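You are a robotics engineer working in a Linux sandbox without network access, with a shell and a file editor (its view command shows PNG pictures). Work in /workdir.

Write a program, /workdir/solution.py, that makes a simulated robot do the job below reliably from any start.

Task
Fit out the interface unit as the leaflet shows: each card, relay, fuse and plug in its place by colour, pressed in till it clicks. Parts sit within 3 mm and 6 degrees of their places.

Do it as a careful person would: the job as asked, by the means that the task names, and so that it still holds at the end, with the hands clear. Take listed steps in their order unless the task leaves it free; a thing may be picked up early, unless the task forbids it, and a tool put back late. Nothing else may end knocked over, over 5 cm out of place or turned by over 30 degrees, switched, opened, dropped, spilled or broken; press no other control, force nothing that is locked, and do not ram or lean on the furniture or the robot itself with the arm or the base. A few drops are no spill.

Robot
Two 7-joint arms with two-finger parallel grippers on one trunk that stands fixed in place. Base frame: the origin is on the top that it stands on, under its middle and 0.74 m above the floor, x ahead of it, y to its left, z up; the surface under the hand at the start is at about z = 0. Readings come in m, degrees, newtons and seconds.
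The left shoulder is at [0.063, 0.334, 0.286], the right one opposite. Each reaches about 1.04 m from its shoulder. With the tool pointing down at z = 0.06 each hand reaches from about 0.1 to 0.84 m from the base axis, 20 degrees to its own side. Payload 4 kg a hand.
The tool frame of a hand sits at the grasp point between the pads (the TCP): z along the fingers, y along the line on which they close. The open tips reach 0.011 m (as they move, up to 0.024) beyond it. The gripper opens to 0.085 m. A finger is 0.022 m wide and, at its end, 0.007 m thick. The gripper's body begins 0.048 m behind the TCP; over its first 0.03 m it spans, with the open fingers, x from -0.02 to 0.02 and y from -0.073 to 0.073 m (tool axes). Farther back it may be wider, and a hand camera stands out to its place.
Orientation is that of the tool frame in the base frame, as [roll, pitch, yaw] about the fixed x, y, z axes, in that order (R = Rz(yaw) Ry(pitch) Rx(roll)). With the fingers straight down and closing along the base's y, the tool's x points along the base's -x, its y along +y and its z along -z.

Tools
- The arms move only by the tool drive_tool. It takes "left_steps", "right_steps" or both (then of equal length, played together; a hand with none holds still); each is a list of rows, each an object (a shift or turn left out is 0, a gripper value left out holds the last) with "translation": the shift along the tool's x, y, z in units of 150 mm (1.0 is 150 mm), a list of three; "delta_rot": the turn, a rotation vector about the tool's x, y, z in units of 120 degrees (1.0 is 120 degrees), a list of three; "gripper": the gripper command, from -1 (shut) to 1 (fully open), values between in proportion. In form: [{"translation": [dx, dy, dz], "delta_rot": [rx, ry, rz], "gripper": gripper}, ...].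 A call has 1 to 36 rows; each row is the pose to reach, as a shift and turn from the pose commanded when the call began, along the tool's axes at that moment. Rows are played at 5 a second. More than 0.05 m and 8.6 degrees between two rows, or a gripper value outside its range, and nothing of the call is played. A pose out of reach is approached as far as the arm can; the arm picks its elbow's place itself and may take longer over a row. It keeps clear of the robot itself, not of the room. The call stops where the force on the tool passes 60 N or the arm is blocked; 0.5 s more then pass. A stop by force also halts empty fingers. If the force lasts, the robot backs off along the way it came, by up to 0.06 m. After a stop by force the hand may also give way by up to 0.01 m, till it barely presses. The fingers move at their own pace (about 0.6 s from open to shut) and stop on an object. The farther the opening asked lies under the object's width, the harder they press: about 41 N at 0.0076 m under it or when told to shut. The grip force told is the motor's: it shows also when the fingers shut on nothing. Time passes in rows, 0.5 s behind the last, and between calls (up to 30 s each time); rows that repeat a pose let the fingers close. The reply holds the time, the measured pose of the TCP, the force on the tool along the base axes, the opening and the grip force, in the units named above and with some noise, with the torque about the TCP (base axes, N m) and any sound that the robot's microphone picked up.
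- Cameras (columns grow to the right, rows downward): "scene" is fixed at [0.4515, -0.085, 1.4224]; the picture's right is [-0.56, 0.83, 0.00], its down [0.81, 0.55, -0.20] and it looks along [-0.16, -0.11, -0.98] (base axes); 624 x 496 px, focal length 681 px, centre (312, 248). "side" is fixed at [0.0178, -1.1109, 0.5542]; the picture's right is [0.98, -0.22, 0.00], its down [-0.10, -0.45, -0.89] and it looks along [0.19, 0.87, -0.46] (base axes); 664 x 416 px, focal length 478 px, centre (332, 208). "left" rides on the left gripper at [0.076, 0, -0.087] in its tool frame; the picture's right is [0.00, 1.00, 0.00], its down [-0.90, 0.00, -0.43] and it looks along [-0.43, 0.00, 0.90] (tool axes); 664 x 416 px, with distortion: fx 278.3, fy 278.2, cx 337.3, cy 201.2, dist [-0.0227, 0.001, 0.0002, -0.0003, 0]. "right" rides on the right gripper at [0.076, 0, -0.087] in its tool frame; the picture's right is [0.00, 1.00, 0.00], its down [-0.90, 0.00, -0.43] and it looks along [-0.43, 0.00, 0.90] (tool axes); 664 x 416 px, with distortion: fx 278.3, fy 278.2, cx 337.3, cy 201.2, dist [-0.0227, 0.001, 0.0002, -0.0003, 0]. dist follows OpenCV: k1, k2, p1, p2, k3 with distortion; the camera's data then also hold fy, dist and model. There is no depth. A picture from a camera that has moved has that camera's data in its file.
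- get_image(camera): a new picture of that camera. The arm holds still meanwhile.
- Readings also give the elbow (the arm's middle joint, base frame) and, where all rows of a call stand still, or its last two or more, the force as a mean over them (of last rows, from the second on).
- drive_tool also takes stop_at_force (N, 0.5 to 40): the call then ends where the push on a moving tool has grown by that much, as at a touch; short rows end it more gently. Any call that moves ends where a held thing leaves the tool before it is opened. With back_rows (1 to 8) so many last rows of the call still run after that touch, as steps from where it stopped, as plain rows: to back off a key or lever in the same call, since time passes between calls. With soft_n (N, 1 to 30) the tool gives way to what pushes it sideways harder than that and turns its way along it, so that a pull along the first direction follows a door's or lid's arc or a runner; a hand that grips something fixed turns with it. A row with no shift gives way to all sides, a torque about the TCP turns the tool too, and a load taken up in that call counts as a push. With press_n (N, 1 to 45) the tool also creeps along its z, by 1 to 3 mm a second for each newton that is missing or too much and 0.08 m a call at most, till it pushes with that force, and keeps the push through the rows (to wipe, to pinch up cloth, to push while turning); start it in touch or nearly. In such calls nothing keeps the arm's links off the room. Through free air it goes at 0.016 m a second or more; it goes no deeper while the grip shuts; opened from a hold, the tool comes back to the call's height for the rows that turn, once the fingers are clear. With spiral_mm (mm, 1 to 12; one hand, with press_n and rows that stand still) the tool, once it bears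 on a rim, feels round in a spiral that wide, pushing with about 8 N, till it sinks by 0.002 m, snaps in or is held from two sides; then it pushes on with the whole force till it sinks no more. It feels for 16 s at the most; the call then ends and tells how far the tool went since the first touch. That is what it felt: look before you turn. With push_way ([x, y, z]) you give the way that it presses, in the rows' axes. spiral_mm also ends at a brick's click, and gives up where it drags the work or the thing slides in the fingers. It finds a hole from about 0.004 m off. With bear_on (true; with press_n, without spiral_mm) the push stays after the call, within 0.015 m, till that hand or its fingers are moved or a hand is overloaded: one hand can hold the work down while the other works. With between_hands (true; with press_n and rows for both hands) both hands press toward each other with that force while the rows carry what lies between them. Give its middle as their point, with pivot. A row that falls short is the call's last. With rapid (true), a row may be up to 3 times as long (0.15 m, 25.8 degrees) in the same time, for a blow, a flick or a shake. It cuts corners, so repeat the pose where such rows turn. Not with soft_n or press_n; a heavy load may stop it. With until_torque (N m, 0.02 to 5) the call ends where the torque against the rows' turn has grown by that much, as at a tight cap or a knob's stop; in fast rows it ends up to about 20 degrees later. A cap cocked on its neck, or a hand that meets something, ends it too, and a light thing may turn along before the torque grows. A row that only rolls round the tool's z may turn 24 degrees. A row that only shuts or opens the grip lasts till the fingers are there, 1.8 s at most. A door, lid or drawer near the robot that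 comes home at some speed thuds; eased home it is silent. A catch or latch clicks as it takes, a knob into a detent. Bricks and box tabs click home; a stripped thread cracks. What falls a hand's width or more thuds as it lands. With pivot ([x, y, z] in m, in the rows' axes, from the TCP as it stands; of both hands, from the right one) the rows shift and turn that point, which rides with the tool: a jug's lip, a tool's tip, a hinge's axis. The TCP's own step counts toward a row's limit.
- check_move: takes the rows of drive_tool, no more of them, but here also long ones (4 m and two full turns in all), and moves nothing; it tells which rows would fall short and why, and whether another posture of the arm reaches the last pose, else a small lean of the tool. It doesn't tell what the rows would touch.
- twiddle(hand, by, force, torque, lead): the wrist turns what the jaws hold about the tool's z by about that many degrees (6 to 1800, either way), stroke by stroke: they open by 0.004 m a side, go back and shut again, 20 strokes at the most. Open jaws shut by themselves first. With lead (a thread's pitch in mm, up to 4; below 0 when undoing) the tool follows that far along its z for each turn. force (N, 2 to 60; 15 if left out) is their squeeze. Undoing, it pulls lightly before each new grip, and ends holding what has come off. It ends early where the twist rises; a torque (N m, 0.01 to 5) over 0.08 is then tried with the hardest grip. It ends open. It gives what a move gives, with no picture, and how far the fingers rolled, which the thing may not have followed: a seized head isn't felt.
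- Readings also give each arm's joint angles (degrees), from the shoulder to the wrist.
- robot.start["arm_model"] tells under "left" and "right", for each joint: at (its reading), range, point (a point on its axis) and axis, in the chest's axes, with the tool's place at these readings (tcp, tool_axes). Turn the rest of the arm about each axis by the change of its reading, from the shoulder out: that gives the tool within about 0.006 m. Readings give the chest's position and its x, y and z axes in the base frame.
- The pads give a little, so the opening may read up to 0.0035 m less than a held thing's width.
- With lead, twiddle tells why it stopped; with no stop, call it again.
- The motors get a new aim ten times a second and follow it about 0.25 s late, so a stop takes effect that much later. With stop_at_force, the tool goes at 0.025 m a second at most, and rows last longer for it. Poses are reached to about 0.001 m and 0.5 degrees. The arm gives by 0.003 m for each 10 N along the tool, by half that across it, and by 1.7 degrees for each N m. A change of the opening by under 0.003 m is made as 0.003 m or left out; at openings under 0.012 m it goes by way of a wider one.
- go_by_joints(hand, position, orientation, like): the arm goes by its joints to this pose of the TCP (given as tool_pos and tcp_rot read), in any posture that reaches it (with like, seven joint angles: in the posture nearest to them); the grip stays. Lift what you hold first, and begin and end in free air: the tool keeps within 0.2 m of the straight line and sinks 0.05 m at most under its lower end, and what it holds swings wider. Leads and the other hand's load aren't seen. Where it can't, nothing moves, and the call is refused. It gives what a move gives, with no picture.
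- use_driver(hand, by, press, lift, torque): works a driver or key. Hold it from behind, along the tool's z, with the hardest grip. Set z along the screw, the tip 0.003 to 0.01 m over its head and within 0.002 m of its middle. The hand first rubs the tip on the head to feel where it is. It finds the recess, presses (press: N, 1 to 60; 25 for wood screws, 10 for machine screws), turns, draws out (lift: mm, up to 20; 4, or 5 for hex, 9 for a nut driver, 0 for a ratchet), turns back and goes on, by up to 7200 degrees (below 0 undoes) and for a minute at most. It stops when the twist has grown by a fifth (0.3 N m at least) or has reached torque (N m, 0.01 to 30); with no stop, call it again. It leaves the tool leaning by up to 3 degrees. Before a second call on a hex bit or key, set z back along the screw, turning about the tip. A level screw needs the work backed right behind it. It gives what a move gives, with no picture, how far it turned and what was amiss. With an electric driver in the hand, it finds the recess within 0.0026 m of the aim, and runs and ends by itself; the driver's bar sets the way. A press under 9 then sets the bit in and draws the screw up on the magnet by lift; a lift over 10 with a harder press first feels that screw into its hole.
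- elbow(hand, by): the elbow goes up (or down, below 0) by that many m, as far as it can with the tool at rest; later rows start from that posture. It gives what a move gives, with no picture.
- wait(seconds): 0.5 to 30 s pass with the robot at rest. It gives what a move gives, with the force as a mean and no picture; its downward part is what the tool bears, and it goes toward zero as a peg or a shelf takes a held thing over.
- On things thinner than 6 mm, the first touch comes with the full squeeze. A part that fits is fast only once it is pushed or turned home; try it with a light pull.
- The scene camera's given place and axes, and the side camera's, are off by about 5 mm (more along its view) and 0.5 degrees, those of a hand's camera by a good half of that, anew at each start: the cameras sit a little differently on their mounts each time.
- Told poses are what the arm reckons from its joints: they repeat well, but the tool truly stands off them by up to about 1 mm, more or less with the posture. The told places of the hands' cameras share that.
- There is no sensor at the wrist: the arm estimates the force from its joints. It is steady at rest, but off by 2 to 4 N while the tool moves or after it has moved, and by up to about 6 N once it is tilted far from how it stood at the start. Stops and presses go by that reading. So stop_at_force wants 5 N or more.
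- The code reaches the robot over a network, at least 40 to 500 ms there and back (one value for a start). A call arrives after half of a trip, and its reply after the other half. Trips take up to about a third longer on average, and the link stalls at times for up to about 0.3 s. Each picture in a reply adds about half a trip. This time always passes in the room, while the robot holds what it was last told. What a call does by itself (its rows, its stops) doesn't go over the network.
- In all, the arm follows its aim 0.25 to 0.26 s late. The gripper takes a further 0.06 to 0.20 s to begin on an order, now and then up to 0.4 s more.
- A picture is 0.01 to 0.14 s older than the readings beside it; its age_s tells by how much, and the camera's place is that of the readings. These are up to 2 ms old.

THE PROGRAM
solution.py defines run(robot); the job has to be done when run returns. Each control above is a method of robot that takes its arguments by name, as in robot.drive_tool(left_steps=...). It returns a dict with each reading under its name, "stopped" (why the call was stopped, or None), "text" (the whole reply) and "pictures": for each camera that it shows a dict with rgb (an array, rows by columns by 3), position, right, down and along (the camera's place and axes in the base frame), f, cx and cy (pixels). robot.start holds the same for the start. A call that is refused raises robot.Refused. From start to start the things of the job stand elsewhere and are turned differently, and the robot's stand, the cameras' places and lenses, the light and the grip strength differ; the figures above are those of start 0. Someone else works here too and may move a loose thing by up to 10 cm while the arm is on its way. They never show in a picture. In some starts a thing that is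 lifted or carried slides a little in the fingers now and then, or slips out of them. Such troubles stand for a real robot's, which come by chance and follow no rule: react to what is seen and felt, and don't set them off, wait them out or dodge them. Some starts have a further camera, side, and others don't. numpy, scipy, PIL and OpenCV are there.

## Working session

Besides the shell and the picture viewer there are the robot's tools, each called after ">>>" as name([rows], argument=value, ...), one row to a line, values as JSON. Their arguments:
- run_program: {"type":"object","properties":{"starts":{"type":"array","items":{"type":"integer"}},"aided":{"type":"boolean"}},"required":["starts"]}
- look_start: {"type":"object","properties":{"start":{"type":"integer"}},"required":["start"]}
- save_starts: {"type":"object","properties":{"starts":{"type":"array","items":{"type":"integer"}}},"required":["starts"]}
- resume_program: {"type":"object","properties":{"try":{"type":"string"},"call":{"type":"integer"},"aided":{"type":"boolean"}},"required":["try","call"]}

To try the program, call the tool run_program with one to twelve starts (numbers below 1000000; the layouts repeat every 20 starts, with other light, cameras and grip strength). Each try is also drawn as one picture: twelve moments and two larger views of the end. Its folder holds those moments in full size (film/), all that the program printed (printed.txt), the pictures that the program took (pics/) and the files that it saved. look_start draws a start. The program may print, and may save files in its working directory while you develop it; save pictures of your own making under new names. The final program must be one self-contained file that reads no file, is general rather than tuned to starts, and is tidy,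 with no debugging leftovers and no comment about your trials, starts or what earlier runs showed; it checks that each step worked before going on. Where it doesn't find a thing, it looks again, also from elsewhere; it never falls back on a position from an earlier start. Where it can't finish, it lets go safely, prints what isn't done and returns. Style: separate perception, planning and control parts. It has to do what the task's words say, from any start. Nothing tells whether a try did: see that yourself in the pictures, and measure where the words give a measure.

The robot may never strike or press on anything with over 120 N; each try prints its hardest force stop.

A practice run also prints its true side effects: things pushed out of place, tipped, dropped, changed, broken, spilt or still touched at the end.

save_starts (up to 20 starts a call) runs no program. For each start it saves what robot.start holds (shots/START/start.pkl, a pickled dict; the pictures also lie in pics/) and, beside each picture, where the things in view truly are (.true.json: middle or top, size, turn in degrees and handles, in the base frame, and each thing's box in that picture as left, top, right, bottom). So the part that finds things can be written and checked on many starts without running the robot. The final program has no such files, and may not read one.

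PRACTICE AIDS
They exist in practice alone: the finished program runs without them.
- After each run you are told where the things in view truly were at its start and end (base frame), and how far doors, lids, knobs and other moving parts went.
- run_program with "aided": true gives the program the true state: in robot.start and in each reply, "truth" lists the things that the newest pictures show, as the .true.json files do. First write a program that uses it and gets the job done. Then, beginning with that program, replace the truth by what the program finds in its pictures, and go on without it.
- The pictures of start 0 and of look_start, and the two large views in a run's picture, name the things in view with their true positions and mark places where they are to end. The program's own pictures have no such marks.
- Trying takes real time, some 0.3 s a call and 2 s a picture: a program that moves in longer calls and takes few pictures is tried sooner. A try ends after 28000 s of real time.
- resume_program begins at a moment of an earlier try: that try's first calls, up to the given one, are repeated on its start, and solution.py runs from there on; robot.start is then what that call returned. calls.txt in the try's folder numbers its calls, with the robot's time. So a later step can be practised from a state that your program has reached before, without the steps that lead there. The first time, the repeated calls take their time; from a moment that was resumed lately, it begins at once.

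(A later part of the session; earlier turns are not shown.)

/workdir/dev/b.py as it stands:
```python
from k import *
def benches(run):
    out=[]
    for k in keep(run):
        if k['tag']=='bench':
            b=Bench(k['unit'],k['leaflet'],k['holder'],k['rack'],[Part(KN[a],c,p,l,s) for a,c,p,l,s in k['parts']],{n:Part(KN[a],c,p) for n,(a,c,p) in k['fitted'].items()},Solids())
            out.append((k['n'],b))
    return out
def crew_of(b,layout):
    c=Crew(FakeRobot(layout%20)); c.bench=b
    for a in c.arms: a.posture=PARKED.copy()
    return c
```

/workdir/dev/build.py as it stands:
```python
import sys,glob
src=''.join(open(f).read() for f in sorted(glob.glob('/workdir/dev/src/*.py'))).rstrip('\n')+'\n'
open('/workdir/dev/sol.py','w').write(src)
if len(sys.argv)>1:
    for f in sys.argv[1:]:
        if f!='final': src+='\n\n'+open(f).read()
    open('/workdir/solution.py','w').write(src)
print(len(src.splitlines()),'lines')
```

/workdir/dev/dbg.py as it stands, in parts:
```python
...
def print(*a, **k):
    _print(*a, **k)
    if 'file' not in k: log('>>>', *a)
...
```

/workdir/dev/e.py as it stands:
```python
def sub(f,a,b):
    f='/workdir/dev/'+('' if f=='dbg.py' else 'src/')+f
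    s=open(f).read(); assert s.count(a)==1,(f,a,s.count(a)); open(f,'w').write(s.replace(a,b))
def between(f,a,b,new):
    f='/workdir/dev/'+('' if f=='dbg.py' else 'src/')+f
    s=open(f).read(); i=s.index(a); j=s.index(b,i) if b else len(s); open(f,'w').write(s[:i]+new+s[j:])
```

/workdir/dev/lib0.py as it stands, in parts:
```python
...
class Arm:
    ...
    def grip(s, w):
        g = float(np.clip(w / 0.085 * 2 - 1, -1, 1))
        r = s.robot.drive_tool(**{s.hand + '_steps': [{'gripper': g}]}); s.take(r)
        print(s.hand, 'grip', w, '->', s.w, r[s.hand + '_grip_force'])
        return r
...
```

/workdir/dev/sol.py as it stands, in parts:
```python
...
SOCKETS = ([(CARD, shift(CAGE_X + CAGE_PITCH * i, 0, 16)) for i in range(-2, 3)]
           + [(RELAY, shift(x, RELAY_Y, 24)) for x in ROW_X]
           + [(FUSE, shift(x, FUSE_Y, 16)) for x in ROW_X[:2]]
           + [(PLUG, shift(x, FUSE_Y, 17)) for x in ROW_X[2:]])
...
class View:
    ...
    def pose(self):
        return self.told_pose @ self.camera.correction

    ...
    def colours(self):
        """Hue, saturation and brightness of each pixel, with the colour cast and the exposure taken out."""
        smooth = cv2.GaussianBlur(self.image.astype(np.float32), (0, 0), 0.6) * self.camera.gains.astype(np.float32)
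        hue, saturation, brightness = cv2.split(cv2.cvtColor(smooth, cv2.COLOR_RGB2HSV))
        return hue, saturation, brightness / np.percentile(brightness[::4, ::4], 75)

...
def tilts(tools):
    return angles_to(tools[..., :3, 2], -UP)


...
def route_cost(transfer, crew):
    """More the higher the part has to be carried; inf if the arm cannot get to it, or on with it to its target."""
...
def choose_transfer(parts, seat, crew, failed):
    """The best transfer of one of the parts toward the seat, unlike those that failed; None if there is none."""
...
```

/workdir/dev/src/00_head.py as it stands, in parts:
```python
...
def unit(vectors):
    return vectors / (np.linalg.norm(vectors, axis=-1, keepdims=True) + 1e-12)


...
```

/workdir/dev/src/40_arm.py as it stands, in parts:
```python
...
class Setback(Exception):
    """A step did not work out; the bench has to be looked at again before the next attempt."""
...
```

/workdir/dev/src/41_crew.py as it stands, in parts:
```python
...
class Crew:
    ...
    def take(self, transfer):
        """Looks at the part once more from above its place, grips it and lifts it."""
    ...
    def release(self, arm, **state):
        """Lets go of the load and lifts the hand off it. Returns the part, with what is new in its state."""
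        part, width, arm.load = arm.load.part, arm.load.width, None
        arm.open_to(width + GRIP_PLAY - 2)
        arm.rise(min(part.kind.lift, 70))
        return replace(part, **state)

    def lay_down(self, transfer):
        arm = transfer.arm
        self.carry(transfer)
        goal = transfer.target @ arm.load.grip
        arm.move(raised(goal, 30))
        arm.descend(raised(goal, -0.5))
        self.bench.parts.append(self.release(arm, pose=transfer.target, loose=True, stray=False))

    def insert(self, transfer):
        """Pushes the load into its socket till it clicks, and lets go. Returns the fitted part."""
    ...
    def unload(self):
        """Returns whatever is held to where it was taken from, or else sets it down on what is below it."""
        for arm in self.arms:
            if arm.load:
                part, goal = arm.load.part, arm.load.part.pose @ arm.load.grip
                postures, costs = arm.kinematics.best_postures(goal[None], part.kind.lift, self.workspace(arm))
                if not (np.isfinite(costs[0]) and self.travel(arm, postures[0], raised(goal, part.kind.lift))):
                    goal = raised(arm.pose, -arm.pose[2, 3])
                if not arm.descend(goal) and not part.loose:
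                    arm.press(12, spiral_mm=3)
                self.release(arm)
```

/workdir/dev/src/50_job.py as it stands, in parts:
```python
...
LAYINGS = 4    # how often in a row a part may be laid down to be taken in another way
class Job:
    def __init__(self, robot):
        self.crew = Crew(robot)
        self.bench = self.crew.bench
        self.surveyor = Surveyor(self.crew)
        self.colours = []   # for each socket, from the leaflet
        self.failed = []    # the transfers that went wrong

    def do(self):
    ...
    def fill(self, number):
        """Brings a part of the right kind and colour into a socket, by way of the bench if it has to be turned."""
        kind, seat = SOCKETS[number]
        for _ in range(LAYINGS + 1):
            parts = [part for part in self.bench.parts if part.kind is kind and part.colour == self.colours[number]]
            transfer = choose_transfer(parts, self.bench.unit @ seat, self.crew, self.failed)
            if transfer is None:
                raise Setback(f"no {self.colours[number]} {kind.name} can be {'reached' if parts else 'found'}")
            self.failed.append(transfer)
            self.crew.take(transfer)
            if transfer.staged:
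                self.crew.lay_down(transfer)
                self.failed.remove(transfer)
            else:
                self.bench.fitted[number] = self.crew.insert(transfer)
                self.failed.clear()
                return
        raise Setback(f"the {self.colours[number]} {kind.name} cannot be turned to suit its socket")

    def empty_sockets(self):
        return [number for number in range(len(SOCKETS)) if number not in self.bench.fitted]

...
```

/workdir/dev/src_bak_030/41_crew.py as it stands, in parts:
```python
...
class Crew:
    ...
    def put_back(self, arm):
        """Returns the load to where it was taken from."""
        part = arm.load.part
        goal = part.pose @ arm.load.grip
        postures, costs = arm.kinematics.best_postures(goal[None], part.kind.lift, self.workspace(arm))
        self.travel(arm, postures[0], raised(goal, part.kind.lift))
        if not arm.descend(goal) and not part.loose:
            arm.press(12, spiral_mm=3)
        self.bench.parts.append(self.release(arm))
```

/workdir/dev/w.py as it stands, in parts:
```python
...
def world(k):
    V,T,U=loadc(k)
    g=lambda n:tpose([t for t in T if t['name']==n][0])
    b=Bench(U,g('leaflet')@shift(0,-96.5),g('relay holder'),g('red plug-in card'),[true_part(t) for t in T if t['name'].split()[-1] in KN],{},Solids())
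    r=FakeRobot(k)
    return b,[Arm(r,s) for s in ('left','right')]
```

```bash
cd /workdir/dev && cat > /tmp/ed.py <<'E'
import sys; sys.path.insert(0,'/workdir/dev')
from e import *
between('50_job.py','        kind, seat = SOCKETS[number]','    def empty_sockets','''        (kind, seat), colour = SOCKETS[number], self.colours[number]
        for _ in range(LAYINGS + 1):
            parts = [part for part in self.bench.parts if part.kind is kind and part.colour == colour]
            strays = [part for part in parts if part.stray]
            transfer = choose_transfer(strays or parts, self.bench.unit @ seat, self.crew, self.failed[number])
            if transfer is None:
                raise Setback(f"no {colour} {kind.name} can be {'reached' if parts else 'found'}")
            try:
                self.crew.take(transfer)
                if not transfer.staged:
                    self.bench.fitted[number] = self.crew.insert(transfer)
                    return
                self.crew.lay_down(transfer)
            except Setback:
                self.failed[number].append(transfer)
                raise
        raise Setback(f"the {colour} {kind.name} cannot be turned to suit its socket")

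''')
sub('50_job.py','''        self.colours = []   # for each socket, from the leaflet
        self.failed = []    # the transfers that went wrong
''','''        self.colours = []                       # for each socket, from the leaflet
        self.failed = [[] for _ in SOCKETS]     # for each socket, the transfers that went wrong
''')
sub('41_crew.py','''                self.release(arm)
''','''                self.bench.parts.append(self.release(arm))
''')
E
python3 /tmp/ed.py && cat > t.py <<'E'
from b import *
for k in map(int,sys.argv[1:]):
    b,arms=world(k); o=''; c=crew_of(b,k)
    for i,((kind,seat),col) in enumerate(zip(SOCKETS,WANT)):
        parts=[p for p in b.parts if p.kind is kind and p.colour==col]
        t=time.process_time()
        p=choose_transfer(parts,b.unit@seat,c,[])
        if p:
            part=p.part; o+=' %s%s%s%.1f+%.1f(%.1f %d/%d)'%(kind.name[0],p.arm.side[0].upper(),'*' if p.staged else '',p.cost,route_cost(p,c),p.grip.cost,tilts(part.pose@p.grip.pose),tilts(p.target@p.grip.pose))
        else: part=parts[0]; o+=' %s NONE'%part
        if time.process_time()-t>4: o+='[%ds]'%(time.process_time()-t)
        b.parts.remove(part); part.pose=b.unit@seat; b.fitted[i]=part
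    print(k,o,flush=True)
E
cd .. ; (python3 dev/t.py 0 1 2 3 4 5 6 7 8 9 > /tmp/t1.txt 2>&1 &) ; sleep 2; python3 dev/t.py 10 11 12 13 14 15 16 17 18 19 > /tmp/t2.txt 2>&1; sleep 20; cat /tmp/t1.txt /tmp/t2.txt
```

```text
0  cL1.1+0.0(1.0 0/0) cL1.1+0.0(1.0 0/0) cR1.2+0.0(1.0 0/0) cL1.1+0.0(1.0 0/0) cR1.2+0.0(1.0 0/0) rR0.5+0.0(0.1 0/0) rR0.5+0.0(0.1 0/0)[5s] rR0.5+0.0(0.1 0/0) rR2.7+0.0(1.7 45/45) fR6.7+0.0(4.6 37/50) fR1.0+0.0(0.7 20/20) pR5.1+0.0(3.8 45/45) pR5.1+0.0(3.9 35/55)
1  cR1.5+0.0(1.1 5/5) cR1.2+0.0(1.0 0/0) cR2.0+0.0(1.5 20/20) cR1.3+0.0(1.0 0/0) cR1.7+0.0(1.4 15/15) rR3.5+0.3(1.7 45/45)[6s] rL0.2+0.0(0.1 0/0)[5s] rL0.3+0.0(0.1 0/0) rR3.2+0.0(1.7 45/45) fR*7.8+0.0(4.0 33/33) fL0.4+0.0(0.2 0/0) pL0.6+0.0(0.5 0/0) pL5.3+0.0(3.6 55/35)
2  cR1.7+0.0(1.3 15/15) cR1.3+0.0(1.0 0/0) cL1.8+0.0(1.0 0/0) cR1.5+0.0(1.3 10/10) cL2.1+0.0(1.1 5/5) rL0.5+0.0(0.1 0/0) rL0.2+0.0(0.1 0/0)[5s] rL0.3+0.0(0.1 0/0) rL*4.1+1.2(0.3 0/0)[9s] fR7.1+0.0(4.3 57/30) fL*7.4+0.0(2.1 2/2) pL0.6+0.0(0.5 0/0) pL*7.2+0.0(1.9 20/20)
3  cL1.3+0.0(1.0 0/0) cL1.3+0.0(1.0 0/0) cL1.4+0.0(1.0 0/0) cL1.4+0.0(1.0 0/0) cL1.4+0.0(1.0 0/0) rL0.3+0.0(0.1 0/0) rL0.3+0.0(0.1 0/0) rL2.8+0.0(1.7 40/50) rL*4.2+0.0(2.0 0/0) fL5.4+0.0(4.3 47/40) fR*7.2+0.0(2.2 3/3) pL4.7+0.0(3.7 50/40) pL5.3+0.0(4.0 40/50)
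4  cL1.5+0.0(1.0 0/0) cL1.6+0.0(1.0 0/0) cL1.5+0.0(1.0 0/0) cL1.6+0.0(1.0 0/0) cL1.6+0.0(1.0 0/0) rL2.4+0.0(1.7 45/45) rL0.3+0.0(0.1 0/0) rL2.7+0.0(1.7 45/45) rL2.7+0.0(1.7 40/50) fL*7.5+0.0(3.3 2/2) fR0.4+0.0(0.2 0/0) pL0.8+0.0(0.5 0/0) pR*5.9+0.0(1.5 10/10)
5  cL1.3+0.0(1.0 0/0) cL1.2+0.0(1.0 0/0) cL1.3+0.0(1.0 0/0) cL1.2+0.0(1.0 0/0) cL1.3+0.0(1.0 0/0) rL3.0+0.0(1.7 40/50) rL0.3+0.0(0.1 0/0) rL3.9+0.0(1.7 35/55)[4s] rR3.4+0.0(1.7 35/55) fL2.2+0.0(1.6 10/10) fL0.4+0.0(0.2 0/0) pL0.6+0.0(0.5 0/0) pL0.6+0.0(0.5 0/0)
6  cL1.9+0.0(1.0 0/0) cR1.8+0.0(1.5 20/20) cL1.8+0.0(1.0 0/0) cL1.8+0.0(1.0 0/0) cL1.6+0.0(1.0 0/0) rR4.0+0.0(1.7 45/45)[4s] rL0.4+0.0(0.1 5/5) rL3.0+0.0(1.7 35/55) rR6.5+0.1(1.7 35/55)[7s] fL2.3+0.0(1.7 15/15) fL0.8+0.0(0.2 0/0) pL0.9+0.0(0.5 0/0) pL0.8+0.0(0.5 0/0)
7  cR1.2+0.0(1.0 0/0) cR1.2+0.0(1.0 0/0) cR1.3+0.0(1.0 0/0) cR1.3+0.0(1.0 0/0) cR1.3+0.0(1.0 0/0) rR0.8+0.0(0.1 0/0)[4s] rR0.8+0.0(0.1 0/0) rR3.0+0.0(1.7 40/50) rR*3.7+0.0(0.3 0/0) fR*8.7+0.0(2.2 3/3) fR1.0+0.0(0.7 20/20) pR1.4+0.0(0.9 15/15) pR1.4+0.0(1.1 20/20)
8  cR1.2+0.0(1.0 0/0) cR1.3+0.0(1.0 0/0) cR1.3+0.0(1.0 0/0) cR1.3+0.0(1.0 0/0) cR1.3+0.0(1.0 0/0) rR0.5+0.0(0.1 0/0) rR0.5+0.0(0.1 0/0)[5s] rR0.5+0.0(0.1 0/0) rR2.8+0.0(1.7 35/55) fR*8.8+0.0(2.2 3/3) fR6.6+0.0(4.6 42/45) pR1.3+0.0(0.9 15/15) pR5.5+0.0(4.0 40/50)
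9  cL1.4+0.0(1.0 0/0) cL1.3+0.0(1.0 0/0) cL1.4+0.0(1.0 0/0) cL1.3+0.0(1.0 0/0) cL1.4+0.0(1.0 0/0) rL2.4+0.0(1.7 45/45) rL0.2+0.0(0.1 0/0) rR4.1+0.5(1.7 45/45)[4s] rR3.6+0.0(1.7 40/50) fR5.7+0.0(4.6 42/45) fL0.4+0.0(0.2 0/0) pL0.7+0.0(0.5 0/0) pR*6.2+0.0(1.7 15/15)
10  cL2.1+0.0(1.0 0/0) cL2.1+0.0(1.0 0/0) cL1.8+0.0(1.0 0/0) cL2.2+0.0(1.0 0/0) cL1.9+0.0(1.0 0/0) rL2.7+0.0(1.7 35/55) rL0.2+0.0(0.1 0/0)[4s] rL0.2+0.0(0.1 0/0) rR3.7+0.0(1.7 55/35) fR*7.9+0.0(4.2 38/38) fL6.7+0.0(4.5 57/30) pL0.7+0.0(0.5 0/0) pR*6.4+0.0(1.5 10/10)[4s]
11  cL1.6+0.0(1.0 0/0) cR1.7+0.0(1.4 15/15) cL1.5+0.0(1.0 0/0) cL1.7+0.0(1.0 0/0) cL1.5+0.0(1.0 0/0) rL0.3+0.0(0.1 0/0) rL2.8+0.0(1.7 40/50) rR3.5+0.0(1.7 45/45) rR3.4+0.0(1.7 55/35) fL5.4+0.0(4.3 47/40) fL6.1+0.0(4.6 37/50) pL0.7+0.0(0.5 0/0) pL4.6+0.0(3.6 55/35)
12  cR1.7+0.0(1.5 20/20) cR1.3+0.0(1.1 5/5) cL1.7+0.0(1.0 0/0) cR1.6+0.0(1.3 10/10) cL1.9+0.0(1.0 0/0) rL2.8+0.0(1.7 45/45) rL0.2+0.0(0.1 0/0) rR4.3+0.0(1.7 35/55) rR*3.8+0.0(0.4 5/5) fR5.8+0.0(4.3 47/40) fL0.3+0.0(0.2 0/0) pL0.5+0.0(0.5 0/0) pL0.6+0.0(0.5 0/0)
13  cL1.5+0.0(1.0 0/0) cL1.6+0.0(1.0 0/0) cL1.5+0.0(1.0 0/0) cL1.6+0.0(1.0 0/0) cL1.5+0.0(1.0 0/0) rL0.3+0.0(0.1 0/0) rL0.2+0.0(0.1 0/0)[5s] rL0.2+0.0(0.1 0/0) rL2.6+0.0(1.7 50/40) fL*7.0+0.2(2.1 2/2)[4s] fR0.4+0.0(0.2 0/0) pL0.8+0.0(0.5 0/0) pL5.3+0.0(3.8 45/45)
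14  cL1.4+0.0(1.0 0/0) cL1.5+0.0(1.0 0/0) cL1.4+0.0(1.0 0/0) cL1.5+0.0(1.0 0/0) cL1.4+0.0(1.0 0/0) rL0.4+0.0(0.1 0/0) rL0.2+0.0(0.1 0/0) rR*4.0+0.0(1.1 0/0) rR*3.7+0.0(0.3 0/0) fR5.6+0.0(4.3 47/40) fL0.4+0.0(0.2 0/0) pL5.4+0.0(4.0 40/50) pR*6.4+0.0(2.1 10/10)
15  cR1.6+0.0(1.2 10/10) cR1.2+0.0(1.0 0/0) cL1.5+0.0(1.0 0/0) cR1.4+0.0(1.1 5/5) cL1.5+0.0(1.0 0/0) rR0.4+0.0(0.1 0/0)[4s] rL0.2+0.0(0.1 0/0)[5s] rL0.3+0.0(0.1 0/0) rR4.3+1.2(2.4 35/55) fL*7.2+0.0(2.1 2/2) fL0.4+0.0(0.2 0/0) pL0.7+0.0(0.5 0/0) pL*6.5+0.2(1.5 10/10)[5s]
16  cR1.1+0.0(1.0 0/0) cR1.1+0.0(1.0 0/0) cR1.2+0.0(1.0 0/0) cR1.2+0.0(1.0 0/0) cR1.2+0.0(1.0 0/0) rR3.0+0.0(1.7 35/55) rR0.6+0.0(0.1 0/0) rR3.0+0.0(1.7 35/55) rR3.9+0.0(1.7 35/55) fR7.2+0.0(4.6 37/50) fR6.9+0.0(4.3 47/40) pR1.3+0.0(0.9 15/15) pR1.3+0.0(0.9 15/15)
17  cR1.5+0.0(1.2 10/10) cR1.2+0.0(1.0 0/0) cL2.0+0.0(1.2 10/10) cR1.4+0.0(1.0 0/0) cR1.8+0.0(1.4 15/15) rL0.3+0.0(0.1 0/0)[4s] rL0.2+0.0(0.1 0/0)[5s] rL0.2+0.0(0.1 0/0) rR3.3+0.0(1.7 35/55) fR*7.5+0.0(3.1 13/13) fL*9.3+0.0(6.0 25/25) pL0.7+0.0(0.5 0/0) pL*6.8+0.0(1.5 10/10)
18  cR2.0+0.0(1.6 25/25) cR1.5+0.0(1.4 15/15) cL1.8+0.0(1.0 0/0) cR1.8+0.0(1.5 20/20) cL2.1+0.0(1.2 10/10) rR5.5+0.0(3.7 45/45) rL0.2+0.0(0.1 0/0) rL*3.8+0.0(0.4 5/5) rL6.6+0.0(3.7 40/50) fL5.2+0.0(4.3 47/40) fL0.4+0.0(0.2 0/0) pL0.7+0.0(0.5 0/0) pL6.1+0.0(3.8 45/45)
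19  cL1.6+0.0(1.0 0/0) cL1.7+0.0(1.0 0/0) cL1.6+0.0(1.0 0/0) cL1.7+0.0(1.0 0/0) cL1.6+0.0(1.0 0/0) rL2.4+0.0(1.7 45/45) rL0.2+0.0(0.1 0/0) rL*4.5+0.0(2.7 10/10) rL*4.0+0.0(1.1 0/0) fL*7.2+0.0(2.1 2/2) fR5.9+0.3(4.6 37/50) pR5.0+0.3(3.8 45/45) pL*5.9+0.0(1.2 0/0)
```

```bash
cd /workdir && python3 dev/build.py dev/dbg.py
```

```text
2048 lines
```

>>> run_program(starts=[109,110,111,112,113,114,115,116,117,118])

```text
start 109: the program ran to its end; ended at 880 s after 374 calls; force stops 0; side effects: none; picture: runs/031_start109/film.png
truly, at the start (base frame, m): red plug-in card middle [0.34, 0.414, 0.067], turned -67.0 degrees; white plug-in card middle [0.371, 0.341, 0.067], turned -67.0 degrees; yellow plug-in card middle [0.308, 0.488, 0.067], turned -67.0 degrees; green plug-in card middle [0.355, 0.377, 0.067], turned -67.0 degrees; blue plug-in card middle [0.324, 0.451, 0.067], turned -67.0 degrees; orange relay middle [0.434, -0.267, 0.011], turned 126.0 degrees; purple relay middle [0.332, -0.121, 0.03], turned -90.0 degrees; purple relay middle [0.406, -0.194, 0.011], turned -107.0 degrees; orange relay middle [0.378, -0.337, 0.011], turned -33.0 degrees; pink fuse middle [0.27, -0.325, 0.005], turned 143.0 degrees; teal fuse middle [0.268, -0.167, 0.022], turned -90.0 degrees; green terminal plug middle [0.111, -0.012, 0.008], turned -13.0 degrees; green terminal plug middle [0.268, -0.213, 0.022], turned -90.0 degrees; leaflet middle [0.58, -0.039, 0.133], turned -92.0 degrees; relay holder middle [0.3, -0.19, 0.008], turned -90.0 degrees; card holder middle [0.339, 0.416, 0.02], turned -67.0 degrees
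truly, at the end (base frame, m): red plug-in card middle [0.32, 0.261, 0.077], turned -90.0 degrees; white plug-in card middle [0.32, 0.235, 0.077], turned -90.0 degrees; yellow plug-in card middle [0.32, 0.21, 0.077], turned -90.0 degrees; green plug-in card middle [0.32, 0.184, 0.077], turned -90.0 degrees; blue plug-in card middle [0.32, 0.159, 0.077], turned -90.0 degrees; orange relay middle [0.354, 0.098, 0.047], turned -90.0 degrees; purple relay middle [0.354, 0.058, 0.047], turned -91.0 degrees; purple relay middle [0.354, 0.018, 0.047], turned -90.0 degrees; orange relay middle [0.354, -0.022, 0.047], turned -91.0 degrees; pink fuse middle [0.28, 0.098, 0.033], turned -90.0 degrees; teal fuse middle [0.28, 0.058, 0.033], turned -90.0 degrees; green terminal plug middle [0.28, -0.022, 0.033], turned -91.0 degrees; green terminal plug middle [0.28, 0.018, 0.033], turned -90.0 degrees
Setback: the fingers did not close properly on the orange relay.
Done: every part has clicked in and shows in its place.

start 110: the program ran to its end; ended at 731 s after 339 calls; force stops 0; side effects: none; picture: runs/031_start110/film.png
truly, at the start (base frame, m): red plug-in card middle [0.227, 0.461, 0.067], turned -67.0 degrees; white plug-in card middle [0.258, 0.387, 0.067], turned -67.0 degrees; yellow plug-in card middle [0.196, 0.535, 0.067], turned -67.0 degrees; green plug-in card middle [0.243, 0.424, 0.067], turned -67.0 degrees; blue plug-in card middle [0.212, 0.498, 0.067], turned -67.0 degrees; orange relay middle [0.441, -0.154, 0.011], turned 87.0 degrees; purple relay middle [0.332, -0.121, 0.03], turned -90.0 degrees; purple relay middle [0.332, -0.167, 0.03], turned -90.0 degrees; orange relay middle [0.45, -0.262, 0.011], turned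 -118.0 degrees; pink fuse middle [0.108, -0.248, 0.005], turned 39.0 degrees; teal fuse middle [0.109, -0.123, 0.005], turned -116.0 degrees; green terminal plug middle [0.098, -0.034, 0.008], turned -42.0 degrees; green terminal plug middle [0.268, -0.213, 0.022], turned -90.0 degrees; leaflet middle [0.59, 0.043, 0.133], turned -90.0 degrees; relay holder middle [0.3, -0.19, 0.008], turned -90.0 degrees; card holder middle [0.227, 0.462, 0.02], turned -67.0 degrees
truly, at the end (base frame, m): red plug-in card middle [0.32, 0.261, 0.077], turned -90.0 degrees; white plug-in card middle [0.32, 0.236, 0.077], turned -90.0 degrees; yellow plug-in card middle [0.32, 0.21, 0.077], turned -90.0 degrees; green plug-in card middle [0.32, 0.184, 0.077], turned -90.0 degrees; blue plug-in card middle [0.32, 0.159, 0.077], turned -90.0 degrees; orange relay middle [0.354, 0.098, 0.047], turned -90.0 degrees; purple relay middle [0.354, 0.058, 0.047], turned -90.0 degrees; purple relay middle [0.354, 0.018, 0.047], turned -90.0 degrees; orange relay middle [0.354, -0.022, 0.047], turned -90.0 degrees; pink fuse middle [0.28, 0.098, 0.033], turned -90.0 degrees; teal fuse middle [0.28, 0.058, 0.033], turned -90.0 degrees; green terminal plug middle [0.28, -0.022, 0.033], turned -90.0 degrees; green terminal plug middle [0.28, 0.018, 0.033], turned -91.0 degrees
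Done: every part has clicked in and shows in its place.

start 111: the program ran to its end; ended at 744 s after 308 calls; force stops 0; side effects: none; picture: runs/031_start111/film.png
truly, at the start (base frame, m): red plug-in card middle [0.291, 0.438, 0.067], turned -95.0 degrees; white plug-in card middle [0.283, 0.359, 0.067], turned -95.0 degrees; yellow plug-in card middle [0.298, 0.518, 0.067], turned -95.0 degrees; green plug-in card middle [0.287, 0.398, 0.067], turned -95.0 degrees; blue plug-in card middle [0.294, 0.478, 0.067], turned -95.0 degrees; orange relay middle [0.332, -0.213, 0.03], turned -90.0 degrees; purple relay middle [0.431, -0.127, 0.011], turned -98.0 degrees; purple relay middle [0.403, -0.189, 0.011], turned -155.0 degrees; orange relay middle [0.312, -0.348, 0.011], turned -3.0 degrees; pink fuse middle [0.096, -0.24, 0.005], turned -142.0 degrees; teal fuse middle [0.193, -0.234, 0.005], turned -41.0 degrees; green terminal plug middle [0.084, -0.105, 0.008], turned -177.0 degrees; green terminal plug middle [0.268, -0.213, 0.022], turned -90.0 degrees; relay holder middle [0.3, -0.19, 0.008], turned -90.0 degrees; card holder middle [0.291, 0.44, 0.02], turned -95.0 degrees; leaflet middle [0.606, -0.003, 0.133], turned -93.0 degrees
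truly, at the end (base frame, m): red plug-in card middle [0.32, 0.261, 0.077], turned -90.0 degrees; white plug-in card middle [0.32, 0.235, 0.077], turned -90.0 degrees; yellow plug-in card middle [0.32, 0.21, 0.077], turned -90.0 degrees; green plug-in card middle [0.32, 0.184, 0.077], turned -90.0 degrees; blue plug-in card middle [0.32, 0.159, 0.077], turned -90.0 degrees; orange relay middle [0.354, 0.098, 0.047], turned -90.0 degrees; purple relay middle [0.354, 0.018, 0.047], turned -90.0 degrees; purple relay middle [0.354, 0.058, 0.047], turned -90.0 degrees; orange relay middle [0.354, -0.022, 0.047], turned -90.0 degrees; pink fuse middle [0.28, 0.098, 0.033], turned -89.0 degrees; teal fuse middle [0.28, 0.058, 0.033], turned -90.0 degrees; green terminal plug middle [0.28, -0.022, 0.033], turned -90.0 degrees; green terminal plug middle [0.28, 0.018, 0.033], turned -91.0 degrees
Done: every part has clicked in and shows in its place.

start 112: the program ran to its end; ended at 1835 s after 946 calls; force stops 0; side effects: none; picture: runs/031_start112/film.png
truly, at the start (base frame, m): red plug-in card middle [0.261, 0.371, 0.067], turned -96.0 degrees; white plug-in card middle [0.252, 0.291, 0.067], turned -96.0 degrees; yellow plug-in card middle [0.269, 0.45, 0.067], turned -96.0 degrees; green plug-in card middle [0.257, 0.331, 0.067], turned -96.0 degrees; blue plug-in card middle [0.265, 0.411, 0.067], turned -96.0 degrees; orange relay middle [0.334, -0.293, 0.011], turned 101.0 degrees; purple relay middle [0.368, -0.159, 0.011], turned 12.0 degrees; purple relay middle [0.264, -0.169, 0.03], turned -94.0 degrees; orange relay middle [0.393, -0.258, 0.011], turned -146.0 degrees; pink fuse middle [0.168, -0.377, 0.005], turned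 134.0 degrees; teal fuse middle [0.2, -0.164, 0.022], turned -94.0 degrees; green terminal plug middle [0.204, -0.118, 0.022], turned -94.0 degrees; green terminal plug middle [0.197, -0.21, 0.022], turned -94.0 degrees; leaflet middle [0.582, -0.121, 0.133], turned -90.0 degrees; relay holder middle [0.23, -0.189, 0.008], turned -94.0 degrees; card holder middle [0.261, 0.373, 0.02], turned -96.0 degrees
truly, at the end (base frame, m): red plug-in card middle [0.32, 0.211, 0.077], turned -90.0 degrees; white plug-in card middle [0.32, 0.186, 0.077], turned -90.0 degrees; yellow plug-in card middle [0.32, 0.16, 0.077], turned -90.0 degrees; green plug-in card middle [0.32, 0.135, 0.077], turned -90.0 degrees; blue plug-in card middle [0.32, 0.109, 0.077], turned -90.0 degrees; orange relay middle [0.354, 0.048, 0.047], turned -90.0 degrees; purple relay middle [0.354, -0.032, 0.047], turned -89.0 degrees; purple relay middle [0.354, 0.009, 0.047], turned -90.0 degrees; orange relay middle [0.517, -0.404, 0.011], turned 120.0 degrees; pink fuse middle [0.28, 0.048, 0.033], turned -90.0 degrees; teal fuse middle [0.28, 0.008, 0.033], turned -91.0 degrees; green terminal plug middle [0.28, -0.032, 0.033], turned -90.0 degrees; green terminal plug middle [0.28, -0.072, 0.033], turned -91.0 degrees
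Setback: the orange relay cannot be turned to suit its socket.
Setback: the orange relay cannot be turned to suit its socket.
Setback: the orange relay cannot be turned to suit its socket.
Setback: the orange relay cannot be turned to suit its socket.
Setback: the orange relay cannot be turned to suit its socket.
Setback: the orange relay cannot be turned to suit its socket.
Setback: the orange relay cannot be turned to suit its socket.
Setback: the orange relay cannot be turned to suit its socket.
Not done: the orange relay (place 9).

start 113: the program ran to its end; ended at 1106 s after 466 calls; force stops 0; side effects: none; picture: runs/031_start113/film.png
truly, at the start (base frame, m): red plug-in card middle [0.234, 0.558, 0.067], turned -73.0 degrees; white plug-in card middle [0.257, 0.482, 0.067], turned -73.0 degrees; yellow plug-in card middle [0.211, 0.635, 0.067], turned -73.0 degrees; green plug-in card middle [0.245, 0.52, 0.067], turned -73.0 degrees; blue plug-in card middle [0.222, 0.597, 0.067], turned -73.0 degrees; orange relay middle [0.341, -0.126, 0.03], turned -97.0 degrees; purple relay middle [0.352, -0.035, 0.03], turned -97.0 degrees; purple relay middle [0.347, -0.081, 0.03], turned -97.0 degrees; orange relay middle [0.253, -0.275, 0.011], turned 91.0 degrees; pink fuse middle [0.074, -0.164, 0.005], turned -71.0 degrees; teal fuse middle [0.283, -0.073, 0.022], turned -97.0 degrees; green terminal plug middle [0.15, -0.081, 0.008], turned 31.0 degrees; green terminal plug middle [0.277, -0.119, 0.022], turned -97.0 degrees; leaflet middle [0.547, -0.041, 0.133], turned -102.0 degrees; relay holder middle [0.312, -0.1, 0.008], turned -97.0 degrees; card holder middle [0.233, 0.56, 0.02], turned -73.0 degrees
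truly, at the end (base frame, m): red plug-in card middle [0.32, 0.361, 0.077], turned -90.0 degrees; white plug-in card middle [0.32, 0.335, 0.077], turned -90.0 degrees; yellow plug-in card middle [0.32, 0.31, 0.077], turned -90.0 degrees; green plug-in card middle [0.32, 0.284, 0.077], turned -90.0 degrees; blue plug-in card middle [0.32, 0.259, 0.077], turned -90.0 degrees; orange relay middle [0.354, 0.197, 0.048], turned -90.0 degrees; purple relay middle [0.354, 0.158, 0.047], turned -90.0 degrees; purple relay middle [0.354, 0.118, 0.047], turned -91.0 degrees; orange relay middle [0.354, 0.078, 0.047], turned -90.0 degrees; pink fuse middle [0.28, 0.198, 0.033], turned 91.0 degrees; teal fuse middle [0.28, 0.158, 0.033], turned -90.0 degrees; green terminal plug middle [0.28, 0.078, 0.033], turned -90.0 degrees; green terminal plug middle [0.28, 0.118, 0.033], turned -90.0 degrees
Setback: the pink fuse does not click into its socket.
Setback: the pink fuse has slipped out of the fingers.
Setback: no pink fuse can be reached.
Setback: no pink fuse can be reached.
Setback: the teal fuse has slipped out of the fingers.
Done: every part has clicked in and shows in its place.

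start 114: the program ran to its end; ended at 64 s after 22 calls; force stops 0; side effects: none; picture: runs/031_start114/film.png
truly, at the start (base frame, m): red plug-in card middle [0.342, 0.464, 0.067], turned -107.0 degrees; white plug-in card middle [0.318, 0.387, 0.067], turned -107.0 degrees; yellow plug-in card middle [0.365, 0.54, 0.067], turned -107.0 degrees; green plug-in card middle [0.33, 0.425, 0.067], turned -107.0 degrees; blue plug-in card middle [0.353, 0.502, 0.067], turned -107.0 degrees; orange relay middle [0.455, -0.118, 0.011], turned 46.0 degrees; purple relay middle [0.332, -0.121, 0.03], turned -90.0 degrees; purple relay middle [0.388, -0.191, 0.011], turned -93.0 degrees; orange relay middle [0.332, -0.259, 0.03], turned -90.0 degrees; pink fuse middle [0.283, -0.368, 0.005], turned 108.0 degrees; teal fuse middle [0.268, -0.167, 0.022], turned -90.0 degrees; green terminal plug middle [0.108, 0.004, 0.008], turned 72.0 degrees; green terminal plug middle [0.198, -0.096, 0.008], turned -117.0 degrees; leaflet middle [0.608, 0.029, 0.133], turned -88.0 degrees; card holder middle [0.342, 0.465, 0.02], turned -107.0 degrees; relay holder middle [0.3, -0.19, 0.008], turned -90.0 degrees
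truly, at the end (base frame, m): red plug-in card middle [0.342, 0.464, 0.067], turned -107.0 degrees; white plug-in card middle [0.318, 0.387, 0.067], turned -107.0 degrees; yellow plug-in card middle [0.365, 0.54, 0.067], turned -107.0 degrees; green plug-in card middle [0.33, 0.425, 0.067], turned -107.0 degrees; blue plug-in card middle [0.353, 0.502, 0.067], turned -107.0 degrees; orange relay middle [0.455, -0.118, 0.011], turned 46.0 degrees; purple relay middle [0.332, -0.121, 0.03], turned -90.0 degrees; purple relay middle [0.388, -0.191, 0.011], turned -93.0 degrees; orange relay middle [0.332, -0.259, 0.03], turned -90.0 degrees; pink fuse middle [0.283, -0.368, 0.005], turned 108.0 degrees; teal fuse middle [0.268, -0.167, 0.022], turned -90.0 degrees; green terminal plug middle [0.108, 0.004, 0.008], turned 72.0 degrees; green terminal plug middle [0.198, -0.096, 0.008], turned -117.0 degrees
Giving up: the right camera cannot be calibrated.
Not done: no part is fitted.

start 115: the program ran to its end; ended at 877 s after 338 calls; force stops 0; side effects: none; picture: runs/031_start115/film.png
truly, at the start (base frame, m): red plug-in card middle [0.31, 0.315, 0.067], turned -123.0 degrees; white plug-in card middle [0.266, 0.248, 0.067], turned -123.0 degrees; yellow plug-in card middle [0.354, 0.381, 0.067], turned -123.0 degrees; green plug-in card middle [0.288, 0.281, 0.067], turned -123.0 degrees; blue plug-in card middle [0.332, 0.348, 0.067], turned -123.0 degrees; orange relay middle [0.368, -0.294, 0.03], turned -97.0 degrees; purple relay middle [0.379, -0.203, 0.03], turned -97.0 degrees; purple relay middle [0.373, -0.249, 0.03], turned -97.0 degrees; orange relay middle [0.437, -0.424, 0.011], turned 120.0 degrees; pink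 fuse middle [0.226, -0.34, 0.005], turned 176.0 degrees; teal fuse middle [0.31, -0.241, 0.022], turned -97.0 degrees; green terminal plug middle [0.139, -0.123, 0.008], turned -86.0 degrees; green terminal plug middle [0.304, -0.286, 0.022], turned -97.0 degrees; leaflet middle [0.537, -0.134, 0.133], turned -94.0 degrees; card holder middle [0.311, 0.316, 0.02], turned -123.0 degrees; relay holder middle [0.339, -0.267, 0.008], turned -97.0 degrees
truly, at the end (base frame, m): red plug-in card middle [0.32, 0.161, 0.077], turned -90.0 degrees; white plug-in card middle [0.32, 0.136, 0.077], turned -90.0 degrees; yellow plug-in card middle [0.32, 0.11, 0.077], turned -90.0 degrees; green plug-in card middle [0.32, 0.084, 0.077], turned -90.0 degrees; blue plug-in card middle [0.32, 0.059, 0.077], turned -90.0 degrees; orange relay middle [0.354, -0.002, 0.047], turned -90.0 degrees; purple relay middle [0.354, -0.042, 0.047], turned -90.0 degrees; purple relay middle [0.354, -0.082, 0.047], turned -90.0 degrees; orange relay middle [0.354, -0.122, 0.047], turned -91.0 degrees; pink fuse middle [0.28, -0.002, 0.033], turned -90.0 degrees; teal fuse middle [0.28, -0.042, 0.033], turned -90.0 degrees; green terminal plug middle [0.28, -0.122, 0.033], turned -90.0 degrees; green terminal plug middle [0.28, -0.082, 0.033], turned -90.0 degrees
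Done: every part has clicked in and shows in its place.

start 116: the program ran to its end; ended at 686 s after 305 calls; force stops 0; side effects: none; picture: runs/031_start116/film.png
truly, at the start (base frame, m): red plug-in card middle [0.179, 0.103, 0.067], turned -72.0 degrees; white plug-in card middle [0.204, 0.026, 0.067], turned -72.0 degrees; yellow plug-in card middle [0.155, 0.179, 0.067], turned -72.0 degrees; green plug-in card middle [0.192, 0.065, 0.067], turned -72.0 degrees; blue plug-in card middle [0.167, 0.141, 0.067], turned -72.0 degrees; orange relay middle [0.41, -0.495, 0.011], turned 70.0 degrees; purple relay middle [0.41, -0.418, 0.011], turned -122.0 degrees; purple relay middle [0.332, -0.467, 0.03], turned -90.0 degrees; orange relay middle [0.493, -0.56, 0.011], turned -45.0 degrees; pink fuse middle [0.427, -0.599, 0.005], turned 15.0 degrees; teal fuse middle [0.089, -0.448, 0.005], turned 19.0 degrees; green terminal plug middle [0.268, -0.421, 0.022], turned -90.0 degrees; green terminal plug middle [0.268, -0.513, 0.022], turned -90.0 degrees; leaflet middle [0.587, -0.299, 0.133], turned -94.0 degrees; relay holder middle [0.3, -0.49, 0.008], turned -90.0 degrees
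truly, at the end (base frame, m): red plug-in card middle [0.32, -0.039, 0.077], turned -90.0 degrees; white plug-in card middle [0.32, -0.064, 0.077], turned -90.0 degrees; yellow plug-in card middle [0.32, -0.09, 0.077], turned -90.0 degrees; green plug-in card middle [0.32, -0.115, 0.077], turned -90.0 degrees; blue plug-in card middle [0.32, -0.141, 0.077], turned -90.0 degrees; orange relay middle [0.354, -0.202, 0.047], turned -90.0 degrees; purple relay middle [0.354, -0.282, 0.047], turned -91.0 degrees; purple relay middle [0.354, -0.242, 0.047], turned -90.0 degrees; orange relay middle [0.354, -0.323, 0.047], turned -90.0 degrees; pink fuse middle [0.28, -0.202, 0.034], turned -89.0 degrees; teal fuse middle [0.28, -0.242, 0.033], turned -90.0 degrees; green terminal plug middle [0.28, -0.322, 0.033], turned -90.0 degrees; green terminal plug middle [0.28, -0.282, 0.033], turned -90.0 degrees
Done: every part has clicked in and shows in its place.

start 117: the program ran to its end; ended at 1143 s after 441 calls; force stops 0; side effects: none; picture: runs/031_start117/film.png
truly, at the start (base frame, m): red plug-in card middle [0.225, 0.327, 0.067], turned -114.0 degrees; white plug-in card middle [0.192, 0.254, 0.067], turned -114.0 degrees; yellow plug-in card middle [0.258, 0.4, 0.067], turned -114.0 degrees; green plug-in card middle [0.209, 0.291, 0.067], turned -114.0 degrees; blue plug-in card middle [0.241, 0.364, 0.067], turned -114.0 degrees; orange relay middle [0.329, -0.27, 0.03], turned -88.0 degrees; purple relay middle [0.326, -0.178, 0.03], turned -88.0 degrees; purple relay middle [0.327, -0.224, 0.03], turned -88.0 degrees; orange relay middle [0.404, -0.298, 0.011], turned -65.0 degrees; pink fuse middle [0.279, -0.378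, 0.005], turned 10.0 degrees; teal fuse middle [0.145, -0.313, 0.005], turned 103.0 degrees; green terminal plug middle [0.132, -0.211, 0.008], turned 125.0 degrees; green terminal plug middle [0.265, -0.271, 0.022], turned -88.0 degrees; leaflet middle [0.571, -0.199, 0.133], turned -85.0 degrees; relay holder middle [0.296, -0.247, 0.008], turned -88.0 degrees; card holder middle [0.226, 0.329, 0.02], turned -114.0 degrees
truly, at the end (base frame, m): red plug-in card middle [0.32, 0.161, 0.077], turned -90.0 degrees; white plug-in card middle [0.32, 0.136, 0.077], turned -90.0 degrees; yellow plug-in card middle [0.32, 0.11, 0.077], turned -90.0 degrees; green plug-in card middle [0.32, 0.084, 0.077], turned -90.0 degrees; blue plug-in card middle [0.32, 0.059, 0.077], turned -90.0 degrees; orange relay middle [0.354, -0.002, 0.047], turned -90.0 degrees; purple relay middle [0.354, -0.042, 0.047], turned -90.0 degrees; purple relay middle [0.354, -0.082, 0.047], turned -90.0 degrees; orange relay middle [0.354, -0.122, 0.047], turned -91.0 degrees; pink fuse middle [0.28, -0.002, 0.033], turned -90.0 degrees; teal fuse middle [0.28, -0.042, 0.033], turned -89.0 degrees; green terminal plug middle [0.28, -0.122, 0.033], turned -91.0 degrees; green terminal plug middle [0.28, -0.082, 0.033], turned -90.0 degrees
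Setback: the red card does not click into its socket.
Done: every part has clicked in and shows in its place.

start 118: the program ran to its end; ended at 756 s after 322 calls; force stops 0; side effects: none; picture: runs/031_start118/film.png
truly, at the start (base frame, m): red plug-in card middle [0.212, 0.429, 0.067], turned -93.0 degrees; white plug-in card middle [0.208, 0.349, 0.067], turned -93.0 degrees; yellow plug-in card middle [0.217, 0.509, 0.067], turned -93.0 degrees; green plug-in card middle [0.21, 0.389, 0.067], turned -93.0 degrees; blue plug-in card middle [0.215, 0.469, 0.067], turned -93.0 degrees; orange relay middle [0.391, -0.216, 0.011], turned -87.0 degrees; purple relay middle [0.422, -0.132, 0.011], turned 49.0 degrees; purple relay middle [0.332, -0.167, 0.03], turned -90.0 degrees; orange relay middle [0.357, -0.316, 0.011], turned 161.0 degrees; pink fuse middle [0.091, -0.228, 0.005], turned -175.0 degrees; teal fuse middle [0.268, -0.167, 0.022], turned -90.0 degrees; green terminal plug middle [0.21, -0.077, 0.008], turned 11.0 degrees; green terminal plug middle [0.268, -0.213, 0.022], turned -90.0 degrees; leaflet middle [0.567, -0.131, 0.133], turned -89.0 degrees; relay holder middle [0.3, -0.19, 0.008], turned -90.0 degrees; card holder middle [0.212, 0.431, 0.02], turned -93.0 degrees
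truly, at the end (base frame, m): red plug-in card middle [0.32, 0.261, 0.077], turned -90.0 degrees; white plug-in card middle [0.32, 0.235, 0.077], turned -90.0 degrees; yellow plug-in card middle [0.32, 0.21, 0.077], turned -90.0 degrees; green plug-in card middle [0.32, 0.185, 0.077], turned -90.0 degrees; blue plug-in card middle [0.32, 0.159, 0.077], turned -90.0 degrees; orange relay middle [0.354, 0.098, 0.047], turned -90.0 degrees; purple relay middle [0.354, 0.018, 0.047], turned -90.0 degrees; purple relay middle [0.354, 0.058, 0.047], turned -90.0 degrees; orange relay middle [0.354, -0.022, 0.047], turned -90.0 degrees; pink fuse middle [0.28, 0.098, 0.033], turned -90.0 degrees; teal fuse middle [0.28, 0.058, 0.033], turned -90.0 degrees; green terminal plug middle [0.28, -0.022, 0.033], turned -90.0 degrees; green terminal plug middle [0.28, 0.018, 0.033], turned -90.0 degrees
Done: every part has clicked in and shows in its place.
```

```bash
cd /workdir; cat runs/031_start114/log.txt | cut -c1-200; echo; grep -vE "refit_unit|SLIDE| sight|locate |move short" runs/031_start112/log.txt | cut -c1-200 | awk '/socket 7/{f=1} f' | head -40
```

```text
   7.9 #4  refit_unit sup 0.82 agr 0.87 seen 1.00
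   7.9 #4 unit sup 0.82 agr 0.87 seen 1.00 [321.8 114.9  -3.9] -90.2
  12.1 #6  refit_unit sup 0.84 agr 0.85 seen 0.98
  18.5 #8  refit_unit sup 0.85 agr 0.90 seen 0.82
  28.4 #10  refit_unit sup 0.60 agr 0.81 seen 0.96
  28.4 #10 calibrate [320.  116.1] -90.02 misfit 0.66 [ 2.4 -0.5 -4.7  0.1 -0.1 -0.4] [ 98.  100.  103.5]
  31.0 #12  refit_unit sup 0.83 agr 0.84 seen 0.96
  31.0 #12 calibrate [319.8 115.3] -90.49 misfit 1.27 [ 4.9 -1.2 -8.2  0.  -0.4 -0.2] [ 98.  100.  103.5]
  37.9 #15  refit_unit sup 0.87 agr 0.81 seen 0.90
  37.9 #15 calibrate [318.7 117.3] -90.18 misfit 1.56 [ 3.5 -1.7 -7.8 -0.3 -0.  -0.1] [ 98.  100.  103.5]
  49.0 #18  refit_unit sup 0.90 agr 0.88 seen 0.81
  49.0 #18 calibrate [319.9 116.3] -90.13 misfit 0.93 [ 1.5 -0.6 -4.7  0.1  0.1 -0. ] [ 98.  100.  103.5]
  55.9 #20  refit_unit sup 0.85 agr 0.73 seen 0.96
  55.9 #20 calibrate [320.4 115.6] -90.52 misfit 0.62 [-0.2 -2.  -2.1 -0.1  0.1  0.1] [ 98.  100.  103.5]
  55.9 #20 >>> Giving up: the right camera cannot be calibrated.
  63.7 #22 >>> Not done: no part is fitted.
  63.7 #22 END cpu 7 rss 139

 389.5 #181 == socket 7 purple relay loose right  cost 4.3 grip 1.7 w 28 tilt 35/55 cam-0.8 [353.8 -32.2] cpu 43
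 406.2 #184 refit purple relay sup 0.79 agr 0.98 seen 1.00 moved [ 0.   0.5  0.5 -0.7 -0.  -0. ] truth None
 423.3 #192 held purple relay sup 0.48 agr 0.99 seen 0.73 moved [ 1.3 -0.7  0.9  0.  -0.  -0.1] truth None
 429.4 #196   press 18.0  [-1.3 -0.8 -9.3] F [-2.4, -5.3, 18.4] w 28.0 snap 
 433.4 #199 == socket 8 orange relay loose right STAGED cost 3.7 grip 0.4 w 28 tilt 5/5 cam-0.1 [ 528.  -422.5] cpu 47
 442.0 #202 refit orange relay sup 0.65 agr 0.46 seen 1.00 moved [ 0.  -0.5 -1.  -0.3  0.  -0. ] truth None
 459.0 #212 == socket 8 orange relay loose right STAGED cost 3.6 grip 0.3 w 28 tilt 0/0 cam-0.0 [ 528.  -422.5] cpu 49
 463.6 #215 refit orange relay sup 0.64 agr 0.97 seen 1.00 moved [ 0.1 -1.3  0.1  0.3  0.1  0. ] truth None
 477.1 #224 == socket 8 orange relay loose right STAGED cost 3.6 grip 0.3 w 28 tilt 0/0 cam-0.0 [ 528.  -422.5] cpu 52
 481.4 #227 refit orange relay sup 0.62 agr 0.97 seen 1.00 moved [ 0.  -1.4 -0.7  0.8  0.   0. ] truth None
 494.9 #236 == socket 8 orange relay loose right STAGED cost 3.6 grip 0.3 w 28 tilt 0/0 cam-0.0 [ 528.  -422.5] cpu 54
 497.9 #238 refit orange relay sup 0.66 agr 0.97 seen 1.00 moved [ 0.1 -1.4  0.5 -0.2 -0.  -0. ] truth None
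 510.7 #247 == socket 8 orange relay loose right STAGED cost 3.6 grip 0.3 w 28 tilt 0/0 cam-0.0 [ 528.  -422.5] cpu 57
 513.5 #249 refit orange relay sup 0.66 agr 0.97 seen 1.00 moved [ 0.  -0.9 -0.6  0.3  0.1  0. ] truth None
 526.1 #258 >>> Setback: the orange relay cannot be turned to suit its socket.
 571.1 #277 holder -95 ['green plug', 'teal fuse', 'green plug']
 571.1 #277 spots ('orange',) 5 [ 520 -405   12] [ 493 -381   12]
 586.8 #285 identify orange relay 2 [ 520.  -405.4] ['0.51/0.96', '0.19/0.86'] None
 586.8 #285 spots ('pink',) 7 [ 172 -375   12]
 602.5 #291 identify pink fuse 2 [ 172.2 -375.8] ['0.52/0.89', '0.17/0.75'] None
 602.5 #291 SURVEYED missing []
 602.5 #291 == socket 8 orange relay loose right STAGED cost 3.6 grip 0.3 w 28 tilt 0/0 cam-0.0 [ 528.  -422.5] cpu 77
 609.8 #294 refit orange relay sup 0.67 agr 0.97 seen 1.00 moved [ 0.  -0.5  0.2 -0.5  0.   0. ] truth None
 623.2 #303 == socket 8 orange relay loose right STAGED cost 3.6 grip 0.3 w 28 tilt 0/0 cam-0.0 [ 528.  -422.5] cpu 80
 626.5 #305 refit orange relay sup 0.67 agr 0.97 seen 1.00 moved [ 0.  -0.7  0.5  0.5  0.   0. ] truth None
 639.7 #314 == socket 8 orange relay loose right STAGED cost 3.6 grip 0.3 w 28 tilt 0/0 cam-0.0 [ 528.  -422.5] cpu 83
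 642.3 #316 refit orange relay sup 0.66 agr 0.98 seen 1.00 moved [ 0.  -1.  -0.8  0.3  0.   0. ] truth None
 655.5 #325 == socket 8 orange relay loose right STAGED cost 3.6 grip 0.3 w 28 tilt 0/0 cam-0.0 [ 528.  -422.5] cpu 85
 658.5 #327 refit orange relay sup 0.66 agr 0.98 seen 1.00 moved [ 0.  -1.4 -0.4 -0.1 -0.   0. ] truth None
 671.7 #336 == socket 8 orange relay loose right STAGED cost 3.6 grip 0.3 w 28 tilt 0/0 cam-0.0 [ 528.  -422.5] cpu 88
 674.6 #338 refit orange relay sup 0.63 agr 0.98 seen 1.00 moved [ 0.  -1.6  0.4  0.2  0.   0. ] truth None
 687.5 #347 >>> Setback: the orange relay cannot be turned to suit its socket.
 745.6 #366 holder -94 ['green plug', 'teal fuse', 'green plug']
 745.6 #366 spots ('orange',) 5 [ 511 -402   12]
 754.7 #371 identify orange relay 2 [ 511.  -402.4] ['0.59/0.92', '0.25/0.84'] None
 754.7 #371 spots ('pink',) 7 [ 175 -375   12]
 772.2 #376 identify pink fuse 2 [ 175.2 -375.8] [] []
 777.9 #379 identify pink fuse 3 [ 175.2 -375.8] ['0.56/0.55'] None
 777.9 #379 SURVEYED missing []
 777.9 #379 == socket 8 orange relay loose right STAGED cost 3.6 grip 0.3 w 28 tilt 0/0 cam-0.0 [ 528.  -422.5] cpu 114
```

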